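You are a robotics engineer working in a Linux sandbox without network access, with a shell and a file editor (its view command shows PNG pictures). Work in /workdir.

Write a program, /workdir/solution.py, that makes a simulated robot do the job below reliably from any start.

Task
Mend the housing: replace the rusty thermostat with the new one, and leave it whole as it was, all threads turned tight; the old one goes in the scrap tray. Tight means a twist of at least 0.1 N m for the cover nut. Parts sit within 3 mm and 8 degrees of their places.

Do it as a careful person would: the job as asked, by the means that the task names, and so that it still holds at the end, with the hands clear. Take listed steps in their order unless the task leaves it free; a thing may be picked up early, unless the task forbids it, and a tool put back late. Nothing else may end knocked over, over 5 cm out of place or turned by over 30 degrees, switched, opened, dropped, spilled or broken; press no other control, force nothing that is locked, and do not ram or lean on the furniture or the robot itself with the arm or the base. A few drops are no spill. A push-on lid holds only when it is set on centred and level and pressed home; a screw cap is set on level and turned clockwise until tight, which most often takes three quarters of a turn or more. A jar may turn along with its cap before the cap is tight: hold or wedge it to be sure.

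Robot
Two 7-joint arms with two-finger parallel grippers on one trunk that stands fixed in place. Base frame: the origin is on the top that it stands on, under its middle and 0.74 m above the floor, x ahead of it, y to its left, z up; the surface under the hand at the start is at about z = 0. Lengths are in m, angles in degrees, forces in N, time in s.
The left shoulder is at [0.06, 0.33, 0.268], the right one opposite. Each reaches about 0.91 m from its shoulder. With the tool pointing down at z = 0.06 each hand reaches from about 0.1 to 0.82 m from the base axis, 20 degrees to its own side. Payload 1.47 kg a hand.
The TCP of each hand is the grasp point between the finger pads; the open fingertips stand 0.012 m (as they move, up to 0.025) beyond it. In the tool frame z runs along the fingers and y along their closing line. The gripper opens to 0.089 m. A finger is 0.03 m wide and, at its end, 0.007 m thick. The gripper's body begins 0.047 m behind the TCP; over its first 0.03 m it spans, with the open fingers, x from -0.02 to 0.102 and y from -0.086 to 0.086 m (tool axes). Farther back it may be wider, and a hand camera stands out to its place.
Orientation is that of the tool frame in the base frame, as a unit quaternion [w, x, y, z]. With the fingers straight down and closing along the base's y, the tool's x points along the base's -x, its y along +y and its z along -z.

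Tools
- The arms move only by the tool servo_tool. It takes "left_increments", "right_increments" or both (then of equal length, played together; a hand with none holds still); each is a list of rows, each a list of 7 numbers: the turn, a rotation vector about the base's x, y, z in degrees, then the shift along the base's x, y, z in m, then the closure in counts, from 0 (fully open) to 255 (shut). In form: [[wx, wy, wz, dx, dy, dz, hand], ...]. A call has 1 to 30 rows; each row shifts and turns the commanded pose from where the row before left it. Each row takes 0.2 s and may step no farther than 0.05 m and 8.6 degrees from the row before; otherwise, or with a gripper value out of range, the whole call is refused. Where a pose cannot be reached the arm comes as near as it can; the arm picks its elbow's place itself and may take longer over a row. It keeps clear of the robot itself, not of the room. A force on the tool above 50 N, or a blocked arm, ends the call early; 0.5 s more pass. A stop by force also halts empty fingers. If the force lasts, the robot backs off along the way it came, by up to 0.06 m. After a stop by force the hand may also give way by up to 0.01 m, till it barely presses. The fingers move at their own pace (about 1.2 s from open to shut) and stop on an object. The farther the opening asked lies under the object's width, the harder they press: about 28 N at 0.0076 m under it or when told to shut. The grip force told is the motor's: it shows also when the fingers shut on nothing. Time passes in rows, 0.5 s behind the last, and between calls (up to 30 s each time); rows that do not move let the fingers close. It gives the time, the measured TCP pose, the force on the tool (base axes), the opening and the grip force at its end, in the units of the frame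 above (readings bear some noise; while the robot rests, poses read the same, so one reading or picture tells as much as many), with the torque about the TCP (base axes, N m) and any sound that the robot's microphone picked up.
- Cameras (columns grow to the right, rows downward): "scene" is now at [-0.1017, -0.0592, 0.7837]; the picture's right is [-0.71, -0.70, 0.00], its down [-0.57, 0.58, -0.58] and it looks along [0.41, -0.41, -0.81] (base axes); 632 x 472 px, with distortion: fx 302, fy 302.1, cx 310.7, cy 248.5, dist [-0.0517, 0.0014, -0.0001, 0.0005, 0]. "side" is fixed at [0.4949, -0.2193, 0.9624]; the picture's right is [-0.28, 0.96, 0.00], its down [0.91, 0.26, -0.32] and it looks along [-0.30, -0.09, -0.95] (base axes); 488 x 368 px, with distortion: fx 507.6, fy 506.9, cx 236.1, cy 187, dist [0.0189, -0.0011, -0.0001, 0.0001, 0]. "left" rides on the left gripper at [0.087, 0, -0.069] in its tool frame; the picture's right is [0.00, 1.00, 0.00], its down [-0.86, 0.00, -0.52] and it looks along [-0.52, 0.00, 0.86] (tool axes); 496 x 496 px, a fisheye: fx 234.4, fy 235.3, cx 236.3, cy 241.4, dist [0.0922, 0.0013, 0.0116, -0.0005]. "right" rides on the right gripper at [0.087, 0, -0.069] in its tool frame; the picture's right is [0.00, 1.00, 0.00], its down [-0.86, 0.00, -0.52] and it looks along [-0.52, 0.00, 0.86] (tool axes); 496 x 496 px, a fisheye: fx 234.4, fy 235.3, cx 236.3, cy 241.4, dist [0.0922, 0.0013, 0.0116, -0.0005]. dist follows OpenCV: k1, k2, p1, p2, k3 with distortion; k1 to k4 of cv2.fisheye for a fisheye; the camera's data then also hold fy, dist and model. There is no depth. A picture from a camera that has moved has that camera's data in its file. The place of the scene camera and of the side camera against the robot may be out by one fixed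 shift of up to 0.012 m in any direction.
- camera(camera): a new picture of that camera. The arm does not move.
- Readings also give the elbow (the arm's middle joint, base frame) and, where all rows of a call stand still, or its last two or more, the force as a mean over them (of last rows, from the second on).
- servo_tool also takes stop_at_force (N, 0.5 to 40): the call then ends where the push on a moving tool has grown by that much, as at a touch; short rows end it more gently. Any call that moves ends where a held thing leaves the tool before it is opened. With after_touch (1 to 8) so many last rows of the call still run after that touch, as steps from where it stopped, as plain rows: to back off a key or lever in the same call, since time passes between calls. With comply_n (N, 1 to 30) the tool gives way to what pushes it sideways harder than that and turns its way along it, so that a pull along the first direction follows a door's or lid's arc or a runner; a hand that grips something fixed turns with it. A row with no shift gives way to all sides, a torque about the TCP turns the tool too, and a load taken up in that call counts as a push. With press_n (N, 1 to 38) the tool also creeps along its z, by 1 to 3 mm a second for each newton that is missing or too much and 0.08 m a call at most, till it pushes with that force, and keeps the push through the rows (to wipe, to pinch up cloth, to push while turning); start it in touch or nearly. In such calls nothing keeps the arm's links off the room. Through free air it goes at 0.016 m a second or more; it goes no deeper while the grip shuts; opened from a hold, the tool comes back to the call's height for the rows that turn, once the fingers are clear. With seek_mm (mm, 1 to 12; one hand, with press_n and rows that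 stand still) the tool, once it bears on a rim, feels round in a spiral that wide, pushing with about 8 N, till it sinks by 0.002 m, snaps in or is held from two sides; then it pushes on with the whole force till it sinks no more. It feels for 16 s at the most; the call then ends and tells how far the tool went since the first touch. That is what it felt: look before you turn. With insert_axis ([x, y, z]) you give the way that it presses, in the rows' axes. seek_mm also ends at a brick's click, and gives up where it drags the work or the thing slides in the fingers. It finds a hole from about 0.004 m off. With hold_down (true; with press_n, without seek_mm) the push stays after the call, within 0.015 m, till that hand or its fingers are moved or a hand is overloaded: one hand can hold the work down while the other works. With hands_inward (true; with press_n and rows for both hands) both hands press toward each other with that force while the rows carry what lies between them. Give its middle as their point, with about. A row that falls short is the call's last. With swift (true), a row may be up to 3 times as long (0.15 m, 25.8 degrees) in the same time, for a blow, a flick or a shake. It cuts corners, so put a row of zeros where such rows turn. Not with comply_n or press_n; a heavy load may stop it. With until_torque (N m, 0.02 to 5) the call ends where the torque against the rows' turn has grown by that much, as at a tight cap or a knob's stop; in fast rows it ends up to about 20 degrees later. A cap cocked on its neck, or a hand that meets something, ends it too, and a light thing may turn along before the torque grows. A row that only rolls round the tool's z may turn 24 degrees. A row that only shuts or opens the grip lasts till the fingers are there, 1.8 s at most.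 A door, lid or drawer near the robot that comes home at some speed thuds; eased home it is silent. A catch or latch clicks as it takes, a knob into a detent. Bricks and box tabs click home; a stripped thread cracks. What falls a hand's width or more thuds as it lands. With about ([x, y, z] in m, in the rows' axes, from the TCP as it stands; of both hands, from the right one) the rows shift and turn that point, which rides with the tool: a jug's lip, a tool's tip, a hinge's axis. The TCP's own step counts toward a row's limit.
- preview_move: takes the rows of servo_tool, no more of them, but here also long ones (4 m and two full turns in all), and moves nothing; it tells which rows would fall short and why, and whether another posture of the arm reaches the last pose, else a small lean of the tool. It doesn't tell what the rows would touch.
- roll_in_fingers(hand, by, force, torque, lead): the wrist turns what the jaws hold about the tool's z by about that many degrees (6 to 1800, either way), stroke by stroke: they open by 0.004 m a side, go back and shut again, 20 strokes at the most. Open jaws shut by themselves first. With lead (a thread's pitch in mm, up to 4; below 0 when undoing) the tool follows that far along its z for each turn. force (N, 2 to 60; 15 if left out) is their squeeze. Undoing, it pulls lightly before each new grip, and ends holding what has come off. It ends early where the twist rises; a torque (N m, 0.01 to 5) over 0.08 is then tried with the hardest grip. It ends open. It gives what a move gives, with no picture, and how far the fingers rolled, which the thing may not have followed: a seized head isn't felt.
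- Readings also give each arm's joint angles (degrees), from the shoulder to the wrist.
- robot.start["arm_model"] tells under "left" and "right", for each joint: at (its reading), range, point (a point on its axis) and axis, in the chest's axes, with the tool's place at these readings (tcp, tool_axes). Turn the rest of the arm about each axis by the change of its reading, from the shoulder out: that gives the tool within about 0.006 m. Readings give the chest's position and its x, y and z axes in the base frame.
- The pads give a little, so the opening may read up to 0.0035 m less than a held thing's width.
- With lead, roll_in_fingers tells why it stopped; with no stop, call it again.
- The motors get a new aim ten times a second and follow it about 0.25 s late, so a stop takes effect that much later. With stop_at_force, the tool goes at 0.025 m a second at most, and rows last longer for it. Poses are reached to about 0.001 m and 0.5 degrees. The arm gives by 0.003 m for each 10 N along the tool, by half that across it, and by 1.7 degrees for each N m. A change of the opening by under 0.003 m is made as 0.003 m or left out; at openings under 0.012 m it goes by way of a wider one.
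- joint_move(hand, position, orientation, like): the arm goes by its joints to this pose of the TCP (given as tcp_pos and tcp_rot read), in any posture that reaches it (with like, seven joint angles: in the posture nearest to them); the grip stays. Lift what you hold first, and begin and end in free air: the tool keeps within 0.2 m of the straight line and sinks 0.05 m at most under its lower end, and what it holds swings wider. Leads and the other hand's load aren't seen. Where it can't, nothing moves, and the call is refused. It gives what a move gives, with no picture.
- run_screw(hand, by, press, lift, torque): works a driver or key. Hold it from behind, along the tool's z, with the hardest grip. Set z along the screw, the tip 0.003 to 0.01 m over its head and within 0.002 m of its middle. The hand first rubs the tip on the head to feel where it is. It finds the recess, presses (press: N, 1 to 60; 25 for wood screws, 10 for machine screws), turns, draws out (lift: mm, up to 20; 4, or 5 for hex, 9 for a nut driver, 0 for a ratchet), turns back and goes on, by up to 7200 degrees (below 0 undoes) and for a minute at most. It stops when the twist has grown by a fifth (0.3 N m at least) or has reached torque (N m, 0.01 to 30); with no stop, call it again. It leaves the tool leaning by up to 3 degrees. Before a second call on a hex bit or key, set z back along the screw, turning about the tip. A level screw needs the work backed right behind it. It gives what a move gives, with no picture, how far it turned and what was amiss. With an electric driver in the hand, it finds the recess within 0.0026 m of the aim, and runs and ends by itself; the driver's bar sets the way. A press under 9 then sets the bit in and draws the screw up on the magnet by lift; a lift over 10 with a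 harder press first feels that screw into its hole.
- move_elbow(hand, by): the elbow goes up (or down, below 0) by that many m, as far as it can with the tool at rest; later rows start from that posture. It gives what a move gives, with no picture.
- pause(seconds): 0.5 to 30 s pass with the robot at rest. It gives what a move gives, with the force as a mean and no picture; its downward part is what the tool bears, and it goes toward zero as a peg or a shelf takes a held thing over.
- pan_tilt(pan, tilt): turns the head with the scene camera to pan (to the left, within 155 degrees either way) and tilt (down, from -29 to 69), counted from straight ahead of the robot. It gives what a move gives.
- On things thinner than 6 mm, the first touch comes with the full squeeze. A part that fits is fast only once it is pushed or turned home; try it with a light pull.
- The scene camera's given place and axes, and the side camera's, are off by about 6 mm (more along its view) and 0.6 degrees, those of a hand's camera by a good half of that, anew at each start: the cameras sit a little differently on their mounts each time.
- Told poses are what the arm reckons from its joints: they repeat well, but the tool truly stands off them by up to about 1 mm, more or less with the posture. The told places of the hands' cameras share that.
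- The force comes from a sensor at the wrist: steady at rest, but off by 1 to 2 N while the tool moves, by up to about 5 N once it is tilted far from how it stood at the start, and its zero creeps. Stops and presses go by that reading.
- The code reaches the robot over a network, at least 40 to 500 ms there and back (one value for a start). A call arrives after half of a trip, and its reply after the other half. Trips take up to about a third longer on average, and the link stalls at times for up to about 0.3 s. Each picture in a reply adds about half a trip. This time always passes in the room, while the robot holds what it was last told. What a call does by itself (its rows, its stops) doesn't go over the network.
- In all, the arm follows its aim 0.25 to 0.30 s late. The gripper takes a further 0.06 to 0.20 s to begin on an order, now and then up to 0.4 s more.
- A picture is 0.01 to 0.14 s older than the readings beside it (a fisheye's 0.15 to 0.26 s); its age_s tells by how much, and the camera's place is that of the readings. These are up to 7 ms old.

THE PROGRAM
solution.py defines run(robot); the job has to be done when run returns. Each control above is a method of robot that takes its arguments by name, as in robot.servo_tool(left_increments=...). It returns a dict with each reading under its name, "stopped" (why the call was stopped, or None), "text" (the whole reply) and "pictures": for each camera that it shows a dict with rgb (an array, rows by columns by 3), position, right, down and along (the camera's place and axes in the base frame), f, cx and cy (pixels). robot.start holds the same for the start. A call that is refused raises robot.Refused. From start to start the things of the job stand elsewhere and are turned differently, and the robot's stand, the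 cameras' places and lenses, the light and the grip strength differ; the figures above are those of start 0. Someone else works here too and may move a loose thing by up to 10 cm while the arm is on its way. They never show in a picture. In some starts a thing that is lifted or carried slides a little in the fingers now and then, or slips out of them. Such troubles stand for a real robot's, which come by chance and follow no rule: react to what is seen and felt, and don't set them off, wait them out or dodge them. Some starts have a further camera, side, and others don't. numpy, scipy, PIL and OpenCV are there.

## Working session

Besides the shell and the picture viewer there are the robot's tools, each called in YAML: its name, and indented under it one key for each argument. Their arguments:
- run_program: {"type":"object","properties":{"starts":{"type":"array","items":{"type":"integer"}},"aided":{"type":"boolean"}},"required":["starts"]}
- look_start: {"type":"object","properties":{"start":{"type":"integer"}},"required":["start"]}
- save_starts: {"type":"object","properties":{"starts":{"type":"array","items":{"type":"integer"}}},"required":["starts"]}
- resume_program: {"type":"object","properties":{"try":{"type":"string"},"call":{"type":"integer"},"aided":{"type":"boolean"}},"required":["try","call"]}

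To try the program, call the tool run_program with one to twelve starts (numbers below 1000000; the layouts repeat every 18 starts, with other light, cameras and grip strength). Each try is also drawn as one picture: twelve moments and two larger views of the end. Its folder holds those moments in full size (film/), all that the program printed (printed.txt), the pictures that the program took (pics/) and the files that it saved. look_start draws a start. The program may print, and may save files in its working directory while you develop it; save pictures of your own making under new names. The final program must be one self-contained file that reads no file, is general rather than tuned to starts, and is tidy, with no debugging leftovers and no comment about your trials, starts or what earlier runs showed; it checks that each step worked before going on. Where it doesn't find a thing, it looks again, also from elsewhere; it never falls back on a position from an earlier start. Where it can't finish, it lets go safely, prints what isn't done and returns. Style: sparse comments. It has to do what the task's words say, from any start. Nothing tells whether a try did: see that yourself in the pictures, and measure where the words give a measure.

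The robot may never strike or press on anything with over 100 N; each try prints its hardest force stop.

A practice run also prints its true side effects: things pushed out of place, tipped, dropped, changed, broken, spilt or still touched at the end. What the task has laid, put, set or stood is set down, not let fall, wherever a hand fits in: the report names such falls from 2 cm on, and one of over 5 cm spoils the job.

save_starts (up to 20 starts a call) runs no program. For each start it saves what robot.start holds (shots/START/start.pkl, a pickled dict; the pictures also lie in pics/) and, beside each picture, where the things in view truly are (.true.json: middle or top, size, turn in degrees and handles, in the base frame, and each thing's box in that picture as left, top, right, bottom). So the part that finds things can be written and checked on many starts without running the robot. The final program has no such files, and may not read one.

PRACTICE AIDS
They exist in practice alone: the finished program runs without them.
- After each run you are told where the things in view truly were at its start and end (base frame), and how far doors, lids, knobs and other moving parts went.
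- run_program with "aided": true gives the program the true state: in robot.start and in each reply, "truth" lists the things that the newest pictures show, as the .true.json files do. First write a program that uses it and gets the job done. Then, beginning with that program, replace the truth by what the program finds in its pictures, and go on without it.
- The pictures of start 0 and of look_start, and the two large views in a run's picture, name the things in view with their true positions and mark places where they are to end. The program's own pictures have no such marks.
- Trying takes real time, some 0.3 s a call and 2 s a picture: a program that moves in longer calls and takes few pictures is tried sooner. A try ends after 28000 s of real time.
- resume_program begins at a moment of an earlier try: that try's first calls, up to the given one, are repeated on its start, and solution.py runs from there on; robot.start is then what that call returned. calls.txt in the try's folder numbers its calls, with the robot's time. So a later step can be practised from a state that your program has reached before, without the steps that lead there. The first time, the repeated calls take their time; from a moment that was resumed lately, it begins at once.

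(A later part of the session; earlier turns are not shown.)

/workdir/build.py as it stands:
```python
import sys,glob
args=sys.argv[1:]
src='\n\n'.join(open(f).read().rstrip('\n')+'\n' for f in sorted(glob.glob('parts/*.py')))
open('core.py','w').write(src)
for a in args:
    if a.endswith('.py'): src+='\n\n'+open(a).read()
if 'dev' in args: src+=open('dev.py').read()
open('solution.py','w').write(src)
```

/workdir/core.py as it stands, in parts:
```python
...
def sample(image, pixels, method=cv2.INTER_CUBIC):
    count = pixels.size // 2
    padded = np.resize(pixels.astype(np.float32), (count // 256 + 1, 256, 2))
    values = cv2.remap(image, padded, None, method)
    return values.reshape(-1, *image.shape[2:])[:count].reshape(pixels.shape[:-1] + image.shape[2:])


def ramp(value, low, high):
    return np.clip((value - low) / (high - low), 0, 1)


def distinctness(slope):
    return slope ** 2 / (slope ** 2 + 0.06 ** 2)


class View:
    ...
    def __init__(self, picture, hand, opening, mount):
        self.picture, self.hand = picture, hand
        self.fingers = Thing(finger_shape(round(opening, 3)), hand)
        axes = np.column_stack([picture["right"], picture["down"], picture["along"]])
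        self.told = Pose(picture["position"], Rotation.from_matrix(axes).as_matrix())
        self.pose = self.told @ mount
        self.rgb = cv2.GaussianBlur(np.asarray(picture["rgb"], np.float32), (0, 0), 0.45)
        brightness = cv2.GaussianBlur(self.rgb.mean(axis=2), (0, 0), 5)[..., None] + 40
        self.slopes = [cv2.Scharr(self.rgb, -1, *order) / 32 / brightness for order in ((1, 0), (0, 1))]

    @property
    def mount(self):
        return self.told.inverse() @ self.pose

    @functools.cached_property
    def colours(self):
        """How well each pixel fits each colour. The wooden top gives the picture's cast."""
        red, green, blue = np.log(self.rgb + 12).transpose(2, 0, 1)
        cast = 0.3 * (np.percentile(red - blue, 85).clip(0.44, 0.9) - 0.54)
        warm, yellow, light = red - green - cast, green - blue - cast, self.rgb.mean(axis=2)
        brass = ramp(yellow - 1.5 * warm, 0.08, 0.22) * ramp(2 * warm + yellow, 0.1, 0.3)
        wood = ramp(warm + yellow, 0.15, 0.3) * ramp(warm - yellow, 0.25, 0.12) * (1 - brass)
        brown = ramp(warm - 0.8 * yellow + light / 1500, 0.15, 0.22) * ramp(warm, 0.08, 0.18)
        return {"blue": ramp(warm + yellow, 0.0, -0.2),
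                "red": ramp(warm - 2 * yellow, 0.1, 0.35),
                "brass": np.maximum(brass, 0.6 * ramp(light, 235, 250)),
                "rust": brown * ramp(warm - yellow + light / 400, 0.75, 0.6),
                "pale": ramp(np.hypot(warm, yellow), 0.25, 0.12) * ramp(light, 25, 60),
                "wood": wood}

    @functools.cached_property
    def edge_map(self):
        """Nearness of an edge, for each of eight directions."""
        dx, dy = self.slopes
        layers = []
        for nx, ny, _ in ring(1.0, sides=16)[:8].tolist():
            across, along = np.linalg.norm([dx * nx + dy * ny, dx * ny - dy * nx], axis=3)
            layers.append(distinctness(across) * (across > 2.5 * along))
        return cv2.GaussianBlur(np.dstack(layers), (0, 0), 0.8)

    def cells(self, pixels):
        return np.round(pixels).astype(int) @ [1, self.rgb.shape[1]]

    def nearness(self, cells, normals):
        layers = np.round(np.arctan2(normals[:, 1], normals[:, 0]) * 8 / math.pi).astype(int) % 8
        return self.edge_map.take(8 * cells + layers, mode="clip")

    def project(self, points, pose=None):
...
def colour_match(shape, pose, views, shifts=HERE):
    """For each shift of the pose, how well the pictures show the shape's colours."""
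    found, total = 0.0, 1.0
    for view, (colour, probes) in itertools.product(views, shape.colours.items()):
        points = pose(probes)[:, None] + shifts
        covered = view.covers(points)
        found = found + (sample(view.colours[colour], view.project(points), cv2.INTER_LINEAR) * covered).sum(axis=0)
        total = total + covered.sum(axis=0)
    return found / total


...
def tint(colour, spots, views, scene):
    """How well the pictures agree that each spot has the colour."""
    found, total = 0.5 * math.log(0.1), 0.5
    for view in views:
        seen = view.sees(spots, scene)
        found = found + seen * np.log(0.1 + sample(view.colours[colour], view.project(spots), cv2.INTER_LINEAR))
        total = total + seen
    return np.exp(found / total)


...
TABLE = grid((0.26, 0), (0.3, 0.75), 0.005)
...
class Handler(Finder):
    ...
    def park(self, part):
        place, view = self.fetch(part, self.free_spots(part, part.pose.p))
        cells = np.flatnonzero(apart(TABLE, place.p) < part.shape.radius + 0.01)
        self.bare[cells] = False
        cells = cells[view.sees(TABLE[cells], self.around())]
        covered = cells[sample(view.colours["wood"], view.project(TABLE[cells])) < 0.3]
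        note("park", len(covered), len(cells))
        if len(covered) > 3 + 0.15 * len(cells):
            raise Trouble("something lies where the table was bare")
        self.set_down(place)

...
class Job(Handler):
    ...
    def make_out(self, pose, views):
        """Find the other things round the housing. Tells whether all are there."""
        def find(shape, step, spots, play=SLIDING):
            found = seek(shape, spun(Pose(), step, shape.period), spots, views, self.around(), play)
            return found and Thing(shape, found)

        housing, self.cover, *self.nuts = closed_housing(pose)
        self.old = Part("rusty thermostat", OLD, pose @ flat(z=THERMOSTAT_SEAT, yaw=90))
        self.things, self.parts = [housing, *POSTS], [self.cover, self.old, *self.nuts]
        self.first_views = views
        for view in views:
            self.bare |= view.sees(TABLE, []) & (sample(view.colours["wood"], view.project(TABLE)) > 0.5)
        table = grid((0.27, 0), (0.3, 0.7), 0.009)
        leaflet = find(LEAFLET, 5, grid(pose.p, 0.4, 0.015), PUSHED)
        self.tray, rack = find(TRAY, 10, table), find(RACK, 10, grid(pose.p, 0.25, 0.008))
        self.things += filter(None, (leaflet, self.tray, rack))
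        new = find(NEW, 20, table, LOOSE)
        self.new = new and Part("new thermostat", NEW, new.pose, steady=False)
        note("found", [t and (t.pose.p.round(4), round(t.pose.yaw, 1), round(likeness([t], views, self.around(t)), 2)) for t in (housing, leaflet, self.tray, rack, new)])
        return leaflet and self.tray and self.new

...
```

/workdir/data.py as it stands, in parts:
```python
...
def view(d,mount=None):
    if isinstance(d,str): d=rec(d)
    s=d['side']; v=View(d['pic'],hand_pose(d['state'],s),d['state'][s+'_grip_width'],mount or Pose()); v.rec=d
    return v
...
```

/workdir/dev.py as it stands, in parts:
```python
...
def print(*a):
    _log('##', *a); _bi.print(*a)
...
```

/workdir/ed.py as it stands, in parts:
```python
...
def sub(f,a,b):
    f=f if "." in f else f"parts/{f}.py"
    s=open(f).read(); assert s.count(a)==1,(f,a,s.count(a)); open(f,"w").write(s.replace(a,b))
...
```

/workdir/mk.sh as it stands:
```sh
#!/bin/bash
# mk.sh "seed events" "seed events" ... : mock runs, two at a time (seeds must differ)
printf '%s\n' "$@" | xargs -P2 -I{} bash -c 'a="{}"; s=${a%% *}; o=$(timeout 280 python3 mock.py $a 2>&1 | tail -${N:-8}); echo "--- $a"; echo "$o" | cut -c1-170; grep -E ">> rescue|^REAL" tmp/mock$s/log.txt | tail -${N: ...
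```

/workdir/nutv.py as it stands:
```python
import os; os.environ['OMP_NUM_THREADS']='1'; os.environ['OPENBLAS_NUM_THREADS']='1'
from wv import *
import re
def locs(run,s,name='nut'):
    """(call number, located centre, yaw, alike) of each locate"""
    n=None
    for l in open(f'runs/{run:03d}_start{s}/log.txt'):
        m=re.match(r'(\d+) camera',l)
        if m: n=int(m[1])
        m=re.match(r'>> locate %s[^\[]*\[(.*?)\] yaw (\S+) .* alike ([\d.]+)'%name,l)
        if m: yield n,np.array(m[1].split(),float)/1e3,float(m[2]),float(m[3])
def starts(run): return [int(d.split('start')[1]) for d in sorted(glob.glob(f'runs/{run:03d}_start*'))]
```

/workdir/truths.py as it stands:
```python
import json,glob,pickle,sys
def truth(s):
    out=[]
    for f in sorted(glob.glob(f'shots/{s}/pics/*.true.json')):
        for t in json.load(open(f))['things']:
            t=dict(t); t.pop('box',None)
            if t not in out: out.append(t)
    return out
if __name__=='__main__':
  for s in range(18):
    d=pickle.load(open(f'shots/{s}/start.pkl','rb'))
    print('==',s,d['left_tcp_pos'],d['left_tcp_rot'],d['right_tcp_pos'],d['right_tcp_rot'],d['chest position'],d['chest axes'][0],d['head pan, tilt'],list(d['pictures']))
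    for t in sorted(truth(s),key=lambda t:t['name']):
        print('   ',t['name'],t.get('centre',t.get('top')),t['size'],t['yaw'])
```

```bash
cd /workdir && cat mock.py; cat surv.py | head -40; python3 -c "
import resource
import core
print(resource.getrusage(0).ru_maxrss>>10)"
```

```text
"""Crude kinematic stand-in for the robot (development only). usage: mock.py seed [events]"""
import os,sys; os.environ['OMP_NUM_THREADS']='1'; os.environ['OPENBLAS_NUM_THREADS']='1'
sys.path.insert(0,'/workdir')
from truths import truth
seed=int(sys.argv[1]); EV=sys.argv[2:]
T={t['name']:t for t in truth(seed%18)+truth(seed%18+18)+truth(seed%18+36)}
os.makedirs('/workdir/tmp/mock%d'%seed,exist_ok=True); os.chdir('/workdir/tmp/mock%d'%seed)
import solution as M
from solution import *
cv2.setNumThreads(1)
rng=np.random.default_rng(seed)
def bare(t,others,m): return not any(Thing(t.shape,t.pose).meets(o,m) for o in others) and not any(o.touches(t.centre[None],m)[0] for o in others)
COLS=[Thing(Shape([prism(ring(r),0,h,.01)]),flat(x,y)) for x,y,r,h in((.06,.33,.063,.33),(.06,-.33,.063,.33),(0,0,.05,.11))]
if seed<18:
    H=flat(*T['outlet cover']['centre'][:2],0,-90)
    g=lambda n,dy=0:flat(*T[n]['centre'][:2],0,T[n]['yaw']+dy)
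    tray=Thing(TRAY,g('scrap tray')); leaf=Thing(LEAFLET,g('thermostat housing leaflet')); new=Thing(NEW,g('new thermostat',90).at_height(max(0,T['new thermostat']['foot_top_z'][0])))
    housing=Thing(HOUSING,H); rack=Thing(RACK,flat(H.p[0]+.015,H.p[1]+.165))
else:
    while True:
        H=flat(rng.choice([.21,.26,.26,.31]),rng.choice([-.32,-.27,-.22,-.17,-.12,-.07,-.02,.03,.08]),0,-90)
        if apart(H.p,[.06,-.33,0])>=.199: break
    housing=Thing(HOUSING,H); rack=Thing(RACK,flat(H.p[0]+.015,H.p[1]+.165)); got=[housing,rack]+COLS
    def put(shape,f,m):
        while True:
            t=Thing(shape,f())
            if t.pose.p[0]>.07 and min(apart(t.pose.p,c.pose.p) for c in COLS)>.13 and apart(t.pose.p,COLS[1].pose.p)>.15 and bare(t,got,m): got.append(t); return t
    leaf=put(LEAFLET,lambda:flat(H.p[0]+rng.uniform(.22,.31),H.p[1]+rng.uniform(-.08,.08),0,rng.uniform(-110,-70)),.01)
    tray=put(TRAY,lambda:flat(H.p[0]+rng.uniform(-.15,.08),H.p[1]+rng.uniform(-.25,-.03),0,rng.uniform(-125,-55)),.005)
    new=put(NEW,lambda:flat(H.p[0]+rng.uniform(-.18,.11),H.p[1]+rng.uniform(-.12,.27),0,rng.uniform(0,360)),.002)
cover=Thing(COVER,H@flat(z=.062)); old=Thing(OLD,H@flat(z=.033,yaw=90)); nuts=[Thing(NUT,H@flat(x,0,.092,30)) for x in STUDS]
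parts=[cover,old,new]+nuts; world=[housing,rack,tray,leaf]+parts
NAME={id(COVER):'outlet cover',id(OLD):'rusty thermostat',id(NEW):'new thermostat',id(NUT):'cover nut',id(TRAY):'scrap tray'}
K=np.array([[234.4,0,236.3],[0,235.3,241.4],[0,0,1]]); DI=np.array([0.0922,0.0013,0.0116,-0.0005])
uv=np.stack(np.meshgrid(np.arange(496.),np.arange(496.)),-1).reshape(-1,2); q=(uv-K[:2,2])/[234.4,235.3]; rd=np.linalg.norm(q,axis=1)
th=np.linspace(0,1.5,500); th=np.interp(rd,th*(1+DI[0]*th**2+DI[1]*th**4+DI[2]*th**6+DI[3]*th**8),th)
RAYS=np.c_[unit(q)*np.sin(th)[:,None],np.cos(th)]
BASE={id(HOUSING):(170,170,168),id(COVER):(185,183,180),id(NUT):(200,165,70),id(NEW):(215,180,80),id(OLD):(95,52,32),id(TRAY):(200,50,48),id(RACK):(130,132,138),id(LEAFLET):(225,218,205)}
def render(cam):
    d=RAYS@cam.R.T; t=np.where(d[:,2]<-.01,-cam.p[2]/np.minimum(d[:,2],-.01),9); P=cam.p+d*t[:,None]
    im=np.where(((P[:,0]>-.04)&(P[:,0]<.7)&(abs(P[:,1])<.8))[:,None],np.array([190,145,100])*(1+.04*np.sin(P[:,:1]*200)),np.array([150,150,145.]))
    for o in world+COLS:
        e=o.pose.inverse()(cam.p); c=o.centre-cam.p; I=np.flatnonzero(c@c-(d@c)**2<o.shape.radius**2); dl=d[I]@o.pose.R
        for k,s in enumerate(o.shape.solids):
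            c=s.centre-e; j=np.flatnonzero(c@c-(dl@c)**2<s.radius**2); i=I[j]
            if not len(i): continue
            den=dl[j]@s.planes[:,:3].T; x=-s.heights(e)/np.where(den==0,1e-12,den)
            en=np.where(den<0,x,-9); f=en.argmax(1); en=en.max(1); hit=(en<np.where(den>0,x,9).min(1))&(en>0)&(en<t[i]+1e-6)
            i,j,f,en=i[hit],j[hit],f[hit],en[hit]; t[i]=en; p=e+dl[j]*en[:,None]; n=s.planes[f,:3]
            col=np.tile(np.array((70,100,150) if o is housing and k==0 else BASE.get(id(o.shape),(230,230,232)),float),(len(i),1))
            for x,y,z,r in {id(COVER):[(0,0,.062,.0123),(.048,0,.03,.005),(-.048,0,.03,.005)],id(NUT):[(0,0,.013,.0042),(0,0,0,.0042)],id(HOUSING):[(0,0,.062,.028)],id(RACK):[(.034,0,.032,.0175),(-.034,0,.032,.0175)]}.get(id(o.shape),[]):
                col[(abs(p[:,2]-z)<1e-5)&(np.hypot(p[:,0]-x,p[:,1]-y)<r)]=25
            if o.shape in(NEW,OLD): col[np.hypot(p[:,0],p[:,1])>.0236]=30
            im[i]=col*(.68+.3*(n@o.pose.R.T)@[.5,.4,.9])[:,None]*(1-.12*(k%2))
    im=cv2.GaussianBlur(im.reshape(496,496,3),(0,0),.7)+rng.normal(0,1.5,(496,496,3))
    return im.clip(0,255).astype(np.uint8)
def onstud(o,tol=.0013):
    return o.shape is NUT and o.pose.tilt<10 and min(apart(o.pose.p,H([x,0,0])) for x in STUDS)<tol and .09<o.pose.p[2]
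def sink(o):
    p=o.pose.p; d=apart(p,H.p)
    if o.shape is NUT and onstud(o,.008): return (.0997 if onstud(o) else .1012)-p[2]
    if o is cover and d<.02: return (.062 if d<.0012 and abs(wrap(o.pose.yaw+90,180))<1.5 else .101)-p[2]
    if o in(old,new) and d<.01: return (.033 if d<.0018 else .036)-p[2]
    c=o.centre*[1,1,0]+[0,0,.003]
    return max([0]+[z for t,z in((tray,.004),(housing,.008),(rack,.032)) if t.touches(c[None],0)[0]])-o.foot
def rest(o,tilt=None):
    if onstud(o) and o.pose.p[2]<.0998: return
    c=o.centre; t=o.pose.tilt
    tilts={id(NUT):(0,95,180),id(COVER):(0,107)}.get(id(o.shape),(0,66,125))
    tilt=min(tilts,key=lambda x:abs(x-t)) if tilt is None else tilts[tilt%len(tilts)]
    R=turn([0,0,bearing(o.pose.lean)])@turn([tilt,0,0]) if tilt else turn([0,0,o.pose.yaw])
    o.pose=Pose(c-R@o.shape.centre,R); o.pose=o.pose.shifted(sink(o)*UP)
def scatter(o,r):
    p0=o.pose
    for _ in range(500):
        o.pose=p0.shifted(np.r_[rng.uniform(-r,r,2),0])
        o.pose=o.pose.shifted(-o.foot*UP)
        if o.pose.p[0]>.08 and bare(o,[x for x in world+COLS if x is not o],.004): return
class Robot:
    class Refused(Exception): pass
    def __init__(s):
        s.h={'left':flat(.38,.08,.32),'right':flat(.38,-.3,.34)}; s.w={k:.0888 for k in s.h}; s.g=dict(s.w); s.held={k:None for k in s.h}; s.t=0; s.carries=0; s.grasps=0; s.done=set()
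        s.m={k:nudge(np.r_[rng.normal(0,.0025,3),rng.normal(0,.2,3)]) for k in s.h}; s.start=s.read()
    def read(s,stop=None):
        r=dict(time=round(s.t,1),stopped=stop,text=stop or 'time',truth=[dict(name=NAME[id(o.shape)],centre=o.centre.round(4).tolist(),yaw=round(o.pose.yaw),tilt=round(o.pose.tilt)) for o in parts+[tray]])
        for k,h in s.h.items():
            x,y,z,w=Rotation.from_matrix(h.R@TOOL_IN_HAND).as_quat()
            r.update({k+'_tcp_pos':h.p.round(4).tolist(),k+'_tcp_rot':[w,x,y,z],k+'_grip_width':round(s.w[k],4),k+'_finger_force':0,k+'_ft_force':[0,0,0],k+'_joint angles':[],
              k+'_wrist_torque':[0,0,round(max(0,min(.28,(.092-s.held[k][0].pose.p[2])/PITCH*360*.04)),2) if s.held[k] and onstud(s.held[k][0]) else 0]})
        return r
    def bad(s,k,h):
        sh=np.array([.06,.33 if k=='left' else -.33,0]); cam=h([-.1,0,.06]); o='left' if k=='right' else 'right'
        if not .18<apart(h(.25*UP),sh)<.71: return 'reach'
        if abs(wrap(h.yaw+180-bearing(h(.25*UP)-sh)))>178: return 'wrist'
        if min(apart(p,sh*[1,-1,1]) for p in(cam,h.p))<.14 or apart(h.p,s.h[o].p)<.2: return 'other arm'
        if apart(cam,sh)<.09: return 'itself'
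        if h.p[2]<.1 and min(apart(p,[.02,0,0]) for p in(cam,h.p))<.07: return 'trunk'
    def step(s,h,r): return Pose(h.p+r[3:6],turn(r[:3])@h.R)
    def preview_move(s,**k):
        (key,rows),=k.items(); k=key.split('_')[0]; h=s.h[k]; s.t+=.2; assert 0<len(rows)<=30
        assert sum(np.linalg.norm(r[:3]) for r in rows)<720
        for r in rows:
            h=s.step(h,r); b=s.bad(k,h)
            if b: return {k+' hand would fall short':b,'text':b}
        return {'text':'ok'}
    def pause(s,seconds): s.t+=seconds; return s.read()
    def move_elbow(s,hand,by): s.t+=1; return s.read()
    def camera(s,camera):
        told=s.h[camera]@Pose([-.087,0,.0703],TOOL_IN_HAND@Rotation.from_matrix(np.array([[0,1,0],[-.857,0,-.516],[-.516,0,.857]]).T).as_matrix())
        return dict(s.read(),pictures={camera:dict(rgb=render(told@s.m[camera]),position=told.p,right=told.R[:,0],down=told.R[:,1],along=told.R[:,2],f=234.4,fy=235.3,cx=236.3,cy=241.4,dist=DI)})
    def event(s,kind,n):
        for e in EV:
            if e.split(':')[0]==kind+str(n) and e not in s.done: s.done.add(e); note('EVENT',e); return e.split(':')+['0']
    def servo_tool(s,stop_at_force=None,until_torque=None,**k):
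        (key,rows),=k.items(); k=key.split('_')[0]; assert 0<len(rows)<=30; s.t+=.7
        for r in rows:
            roll=np.linalg.norm(np.cross(r[:3],s.h[k].R[:,2]))<.3 and np.linalg.norm(r[3:6])<.001
            assert np.linalg.norm(r[3:6])<=.05 and np.linalg.norm(r[:3])<=(24 if roll else 8.6) and 0<=r[6]<=255,r
            s.t+=.2; g=.0888*(1-r[6]/255); h0=s.h[k]; h=s.step(h0,r)
            if g>.001:
                s.w[k]=g
                if s.held[k]:
                    o=s.held[k][0]; s.held[k]=None
                    if -sink(o)>.005: print('MOCK: let fall',NAME[id(o.shape)],-sink(o))
                    rest(o)
            elif s.g[k]>.001:
                s.w[k]=0.
                for o in parts:
                    P=h0.inverse()(o.pose(o.shape.points)); P=P[(abs(P[:,0])<.015)&(abs(P[:,2])<.0234)&(abs(P[:,1])<s.g[k]/2+.001)]
                    if len(P)>10 and np.ptp(P[:,1])>s.w[k]:
                        s.w[k]=np.ptp(P[:,1])
                        if not onstud(o): o.pose=o.pose.shifted(-h0.R[:,1]*(P[:,1].max()+P[:,1].min())/2)
                        s.held[k]=[o,h0.inverse()@o.pose,o.pose.p.copy(),False]
            s.g[k]=g
            if s.bad(k,h): print('MOCK: fell short',s.bad(k,h)); return s.read()
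            load=s.held[k] and s.held[k][0]
            for i,o in enumerate(parts+[tray]):
                if o is not load and apart(o.centre,h.p)<.01 and h.p[2]<(.11 if o is tray else o.centre[2]+.05) and o.pose.p[2]<.02 and r[5]<0 and s.event('move',i): scatter(o,.07)
            hand=Thing(hand_shape(round(s.w[k],3)),h)
            hit=[o for o in world if o is not load and hand.meets(o,-.0003)]+(['table'] if hand.foot<-.0003 else [])
            if hit and r[5]<=1e-9 and np.linalg.norm(r[:6])>0:
                if not stop_at_force: print('MOCK: COLLISION',[NAME.get(id(getattr(o,'shape',0)),'fixture') for o in hit],h.p)
                return s.read("force; the commanded pose now lies on the row's line")
            if load:
                p0=load.pose
                if onstud(load) and (p0.p[2]<.0995 or p0.p[2]<.0999 and r[2]<-1):
                    load.pose=p0@flat(z=r[2]*PITCH/360,yaw=r[2])
                    if (h@s.held[k][1]).p[2]-load.pose.p[2]>.002: return s.read("force; the commanded pose now lies on the row's line")
                    s.h[k]=h
                    if until_torque and load.pose.p[2]<.092-2*PITCH/360:
                        load.pose=load.pose.at_height(.092-2.5*PITCH/360); return s.read('the torque grew by the amount asked')
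                    continue
                load.pose=h@s.held[k][1]; d=sink(load)
                if d>1e-5 and r[5]<-1e-4:
                    if not stop_at_force and d>.002: print('MOCK: PRESSED',d)
                    s.h[k]=h.shifted(d*UP); load.pose=load.pose.shifted(d*UP)
                    return s.read("force; the commanded pose now lies on the row's line")
                if apart(load.pose.p,s.held[k][2])>.06 and not s.held[k][3]:
                    s.held[k][3]=True; s.carries+=1
                    if s.event('slide',s.carries): s.held[k][1]=s.held[k][1].shifted([0,0,-.006])
                    e=s.event('drop',s.carries)
                    if e:
                        s.held[k]=None; s.w[k]=0.; load.pose=flat(*load.pose.p[:2],0,0)@Pose(R=Rotation.random(random_state=rng).as_matrix()); rest(load,int(e[1])); scatter(load,.08); s.h[k]=h
                        return s.read('the held thing left the tool')
            s.h[k]=h
        return s.read()
R=Robot(); M.run(R)
ok=[apart(new.pose.p,H.p)<.002 and abs(new.pose.p[2]-.033)<.001 and abs(wrap(new.pose.yaw,180))<8,abs(cover.pose.p[2]-.062)<.001,all(.09<n.pose.p[2]<.092-2.4*PITCH/360 for n in nuts),bool(tray.touches((old.centre*[1,1,0]+.002*UP)[None],0)[0])]
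print('MOCK',seed,EV,'OK' if all(ok) else ('FAIL',ok,H.p,tray.pose.p,new.pose.p),'t',round(R.t))
import sys; sys.path.insert(0,'/workdir')
from nutv import *
from multiprocessing import Pool
import json
cv2.setNumThreads(1)
class Rb:
    start={s+'_tcp_pos':[.3,y,.38] for s,y in(('left',.58),('right',-.58))}|{s+'_tcp_rot':[0,0,1,0] for s in('left','right')}|{s+'_grip_width':.0888 for s in('left','right')}
core.note=lambda *a:0
def true(s):
    T={}
    for f in glob.glob(f'shots/{s%18}/**/*.true.json',recursive=True):
        d=json.load(open(f))
        for t in (d['things'] if isinstance(d,dict) else d): T[t['name']]=t
    return T
def one(a):
    run,s=a; j=Job(Rb()); views={}
    for f in allp(run,s)[:4]:
        d=rec(f); views.setdefault(j.arms[d['side']=='right'],[]).append(view(d,Pose()))
    pose=j.find_housing(views)
    if not pose: return f'{run} {s} NO HOUSING'
    vs=sum(views.values(),[]); j.make_out(pose,vs); T=true(s); H=np.array(T['outlet cover']['centre'])
    want={HOUSING:H,RACK:H+[.015,.165,0],TRAY:T.get('scrap tray',{'centre':j.tray.centre if j.tray else H})['centre'],LEAFLET:T['thermostat housing leaflet']['centre'],NEW:T['new thermostat']['centre']}
    out=f'{run} {s:4}'
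    for sh,c in want.items():
        t=next((t for t in j.things+[j.new] if t and t.shape is sh),None)
        out+=' |  --  ' if not t else f' | {apart(t.centre,c)*1e3:2.0f} {100*(likeness([t],vs,j.around(t))+.15*colour_match(sh,t.pose,vs)[0]):.0f}'
    return out
if __name__=='__main__':
    print('housing rack tray leaflet new')
    with Pool(2) as p:
        for l in p.imap(one,[(int(r),s) for r in sys.argv[1:] for s in starts(int(r))]): print(l,flush=True)
92
```

```bash
cd /workdir && cat > tmp/memh.py <<'EOF'
import tracemalloc as _tmc
_tmc.start()
_PK={}
def _wrapmem(name):
    f=globals()[name]
    def g(*a,**k):
        c0=_tmc.get_traced_memory()[0]; _tmc.reset_peak()
        r=f(*a,**k)
        if name=='patches': r=list(r)
        c,p=_tmc.get_traced_memory()
        o=_PK.get(name,(0,0)); _PK[name]=(max(o[0],(p-c0)>>20),max(o[1],c>>20))
        return r
    globals()[name]=g
for _n in('patches','tumbled','guesses','fit'): _wrapmem(_n)
import atexit; atexit.register(lambda:print('MEM (extra peak, held)',_PK))
EOF
python3 build.py tmp/memh.py dev && timeout 560 python3 mock.py 2 drop3:1 | tail -3
```

```text
The thermostat is replaced and the housing is closed tight.
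MOCK 2 ['drop3:1'] OK t 809
MEM (extra peak, held) {'guesses': (49, 222), 'fit': (19, 228), 'patches': (35, 205), 'tumbled': (55, 228)}
```

```bash
cd /workdir && cat ed.py && cp -r parts tmp/parts_024b && python3 - <<'EOF'
from ed import *
sub('10_view','''        self.rgb = cv2.GaussianBlur(np.asarray(picture["rgb"], np.float32), (0, 0), 0.45)
        brightness = cv2.GaussianBlur(self.rgb.mean(axis=2), (0, 0), 5)[..., None] + 40
        self.slopes = [cv2.Scharr(self.rgb, -1, *order) / 32 / brightness for order in ((1, 0), (0, 1))]
''','''        brightness = cv2.GaussianBlur(self.rgb.mean(axis=2), (0, 0), 5)[..., None] + 40
        self.slopes = [cv2.Scharr(self.rgb, -1, *order) / 32 / brightness for order in ((1, 0), (0, 1))]

    @property
    def rgb(self):
        return cv2.GaussianBlur(np.asarray(self.picture["rgb"], np.float32), (0, 0), 0.45)
''')
sub('10_view','''        return {"blue": ramp(warm + yellow, 0.0, -0.2),
                "red": ramp(warm - 2 * yellow, 0.1, 0.35),
                "brass": np.maximum(brass, 0.6 * ramp(light, 235, 250)),
                "rust": brown * ramp(warm - yellow + light / 400, 0.75, 0.6),
                "pale": ramp(np.hypot(warm, yellow), 0.25, 0.12) * ramp(light, 25, 60),
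                "wood": wood}
''','''        fits = {"blue": ramp(warm + yellow, 0.0, -0.2),
                "red": ramp(warm - 2 * yellow, 0.1, 0.35),
                "brass": np.maximum(brass, 0.6 * ramp(light, 235, 250)),
                "rust": brown * ramp(warm - yellow + light / 400, 0.75, 0.6),
                "pale": ramp(np.hypot(warm, yellow), 0.25, 0.12) * ramp(light, 25, 60),
                "wood": wood}
        return {colour: packed(image) for colour, image in fits.items()}

    def shade(self, colour, points):
        return sample(self.colours[colour], self.project(points), cv2.INTER_LINEAR) / 255
''')
sub('10_view','return cv2.GaussianBlur(np.dstack(layers), (0, 0), 0.8)','return packed(cv2.GaussianBlur(np.dstack(layers), (0, 0), 0.8))')
sub('10_view','@ [1, self.rgb.shape[1]]','@ [1, self.edge_map.shape[1]]')
sub('10_view','mode="clip")','mode="clip") / np.float32(255)')
sub('10_view','def distinctness(slope):','''def packed(image):
    return (255 * image).round().astype(np.uint8)


def distinctness(slope):''')
sub('20_fit','(sample(view.colours[colour], view.project(points), cv2.INTER_LINEAR) * covered)','(view.shade(colour, points) * covered)')
sub('25_stray','sample(view.colours[colour], view.project(spots), cv2.INTER_LINEAR)','view.shade(colour, spots)')
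sub('60_handler','sample(view.colours["wood"], view.project(TABLE[cells]))','view.shade("wood", TABLE[cells])')
sub('70_job','sample(view.colours["wood"], view.project(TABLE))','view.shade("wood", TABLE)')
EOF
grep -n "sample(" parts/*.py; grep -n "\.rgb" *.py | grep -v -e core -e solution | cut -c1-120
python3 build.py dev && N=4 ./mk.sh "1" "2 drop3:1 drop4:2"
```

```text
import re
def sub(f,a,b):
    f=f if "." in f else f"parts/{f}.py"
    s=open(f).read(); assert s.count(a)==1,(f,a,s.count(a)); open(f,"w").write(s.replace(a,b))
def redef(f,name,new):
    """replace a def (method or function) by name"""
    f=f if "." in f else f"parts/{f}.py"
    s=open(f).read(); m=re.search(r"^( *)def %s\(.*\n(?:(?:\1 .*)?\n)*"%name,s,re.M); assert m,(f,name)
    tail=re.search(r"\n*$",m.group(0)).group(0)
    open(f,"w").write(s[:m.start()]+(new.strip("\n")+tail if new else "")+s[m.end():])
parts/10_view.py:1:def sample(image, pixels, method=cv2.INTER_CUBIC):
parts/10_view.py:58:        return sample(self.colours[colour], self.project(points), cv2.INTER_LINEAR) / 255
parts/10_view.py:114:        dx, dy = (sample(slope, line) for slope in self.slopes)
--- 1
The thermostat is replaced and the housing is closed tight.
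MOCK 1 [] OK t 736
REAL 30 CPU 30 MB 266
--- 2 drop3:1 drop4:2
Trying to take the cover off: the held thing left the tool
Trying to put the rusty thermostat in the scrap tray: the held thing left the tool
The thermostat is replaced and the housing is closed tight.
MOCK 2 ['drop3:1', 'drop4:2'] OK t 972
>> rescue rusty thermostat 125.161 1210 52 35 0 0.053 40 50
>> rescue rusty thermostat 65.905 1919 2 0 0 0.053 34 35
>> rescue cover 106.851 121 64 35 0 0.032 29 50
REAL 147 CPU 147 MB 472
```

```bash
cd /workdir; cat tmp/resc4.py wv.py; cat ev.sh tb.sh; ./ev.sh 24 126 | tail -12
```

```text
import sys; sys.path.insert(0,'/workdir'); sys.path.insert(0,'/workdir/tmp')
from parks import *
import re
def stuck(runs):
  for run in runs:
    for s in starts(run):
        seen=set()
        lines=open(f'runs/{run:03d}_start{s}/log.txt').read().split('\n')
        for i,l in enumerate(lines):
            if m:=re.match(r'>> rescue (\w+)\D* (\S+) \d+$',l):
                n=next((int(x.split()[0]) for x in lines[i:] if ' camera' in x),None)
                if m[1] not in seen and n: seen.add(m[1]); yield run,s,n,{'rusty':'OLD'}.get(m[1],m[1].upper()),float(m[2])
def two(a):
    run,s,n,kind,tilt=a; v=wview(P(run,s,n)); j=world(run,s); ims=[]
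    me=min(v.get(kind),key=lambda t:apart(t.centre,v.hand.p))
    j.things=[t for t in v.things if t is not me]+POSTS; j.housing=j.things[0]
    p=Part(kind,me.shape,me.pose,False); j.parts=[p]; H=[]; t0=time.time()
    def carry(part,grip,place): H.append(Thing(finger_shape(round(grip.opening,3)),p.pose@grip)); raise Done
    j.carry=carry
    try: j.rescue(p)
    except (Done,Trouble) as e: print(a,p.centre.round(3),repr(e)[:7],LOG[-1][3:],round(time.time()-t0),flush=True)
    fs=[f for f in allp(run,s) if num(f)<n][-2:]
    return np.hstack([cv2.resize(overlay(wview(f),[p],p.centre,70,1),(200,200)) for f in fs])
if __name__=='__main__':
    with Pool(2) as p: ims=p.map(two,list(stuck(map(int,sys.argv[1:]))),1)
    ims+=[ims[0]*0]*(-len(ims)%3); cv2.imwrite('tmp/a.png',np.vstack([np.hstack(ims[i:i+3]) for i in range(0,len(ims),3)]))
from data import *
from dims import overlay
from mont import mont
import core
def wview(f):
    """view with the mount and world known to the program when it was taken"""
    d=rec(f); w=d['world']; v=view(d,Pose(*w['mount']))
    v.things=[Thing(getattr(core,n),Pose(p,R)) for n,p,R,l in w['things']]
    for t,(n,p,R,l) in zip(v.things,w['things']): t.name=n; t.held=l
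    v.get=lambda n:[t for t in v.things if t.name==n]
    return v
def P(run,s,n): return f'runs/{run:03d}_start{s}/p{n:03d}.pkl'
def allp(run,s): return sorted(glob.glob(f'runs/{run:03d}_start{s}/p*.pkl'),key=lambda f:int(f.split('/p')[-1][:-4]))
#!/bin/bash
# ev.sh run start [from-pattern]: events with the last truth before each
awk -v pat="${3:-.}" '$0~pat{on=1} /^[0-9]+ /{n=$1} /^      T /{if($2!="tray")t[$2]=$0} on&&/^>> (recognise|TROUBLE|rescue|FORCED|nudge|locate (new|rusty|cover))/{for(k in t){s=t[k];sub(/^ +/,"   ",s);print s};delete t; s=$0; sub(/ moved.*alike/," a",s); sub(/ col.*/,"",s); gsub(/ thermostat/,"",s); gsub(/  +/," ",s); print n,substr(s,4,110)}' runs/$(printf %03d $1)_start$2/log.txt
#!/bin/bash
# tb.sh run start pattern before after
grep -B${4:-8} -A${5:-0} -m${6:-9} "${3:-TROUBLE}" runs/$(printf %03d $1)_start$2/log.txt | grep -v 'every row is in reach' | sed 's/ j \[[^]]*\]//; s/stopped in row \([0-9]*\) ([a-z]* hand):/STOP\1/; s/the force on the tool changed by as much as was asked.*/force/; s/.stop_at_force.: /sf/; s/{.seconds.: 0.5}//' | cut -c1-${W:-175}
1093 rescue nut 0.988 0
1093 TROUBLE no hand can get at the nut
1108 recognise nut [ 392.62 -337.58 4.54] 8.804 0.749
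1121 recognise nut [ 393.1 -338.45 5.49] 1.436 0.837
1122 rescue nut 1.436 0
1122 TROUBLE no hand can get at the nut
1137 recognise nut [ 392.33 -338.45 3.77] 5.497 0.767
1150 recognise nut [ 392.91 -338.41 5.4 ] 1.974 0.862
1151 rescue nut 1.974 0
1151 TROUBLE no hand can get at the nut
1166 recognise nut [ 393.2 -338.39 4.84] 2.546 0.793
1179 recognise nut [ 392.78 -338.43 5.57] 2.646 0.84
```

```bash
cd /workdir && python3 build.py force.py dev
```

```text
(no output)
```

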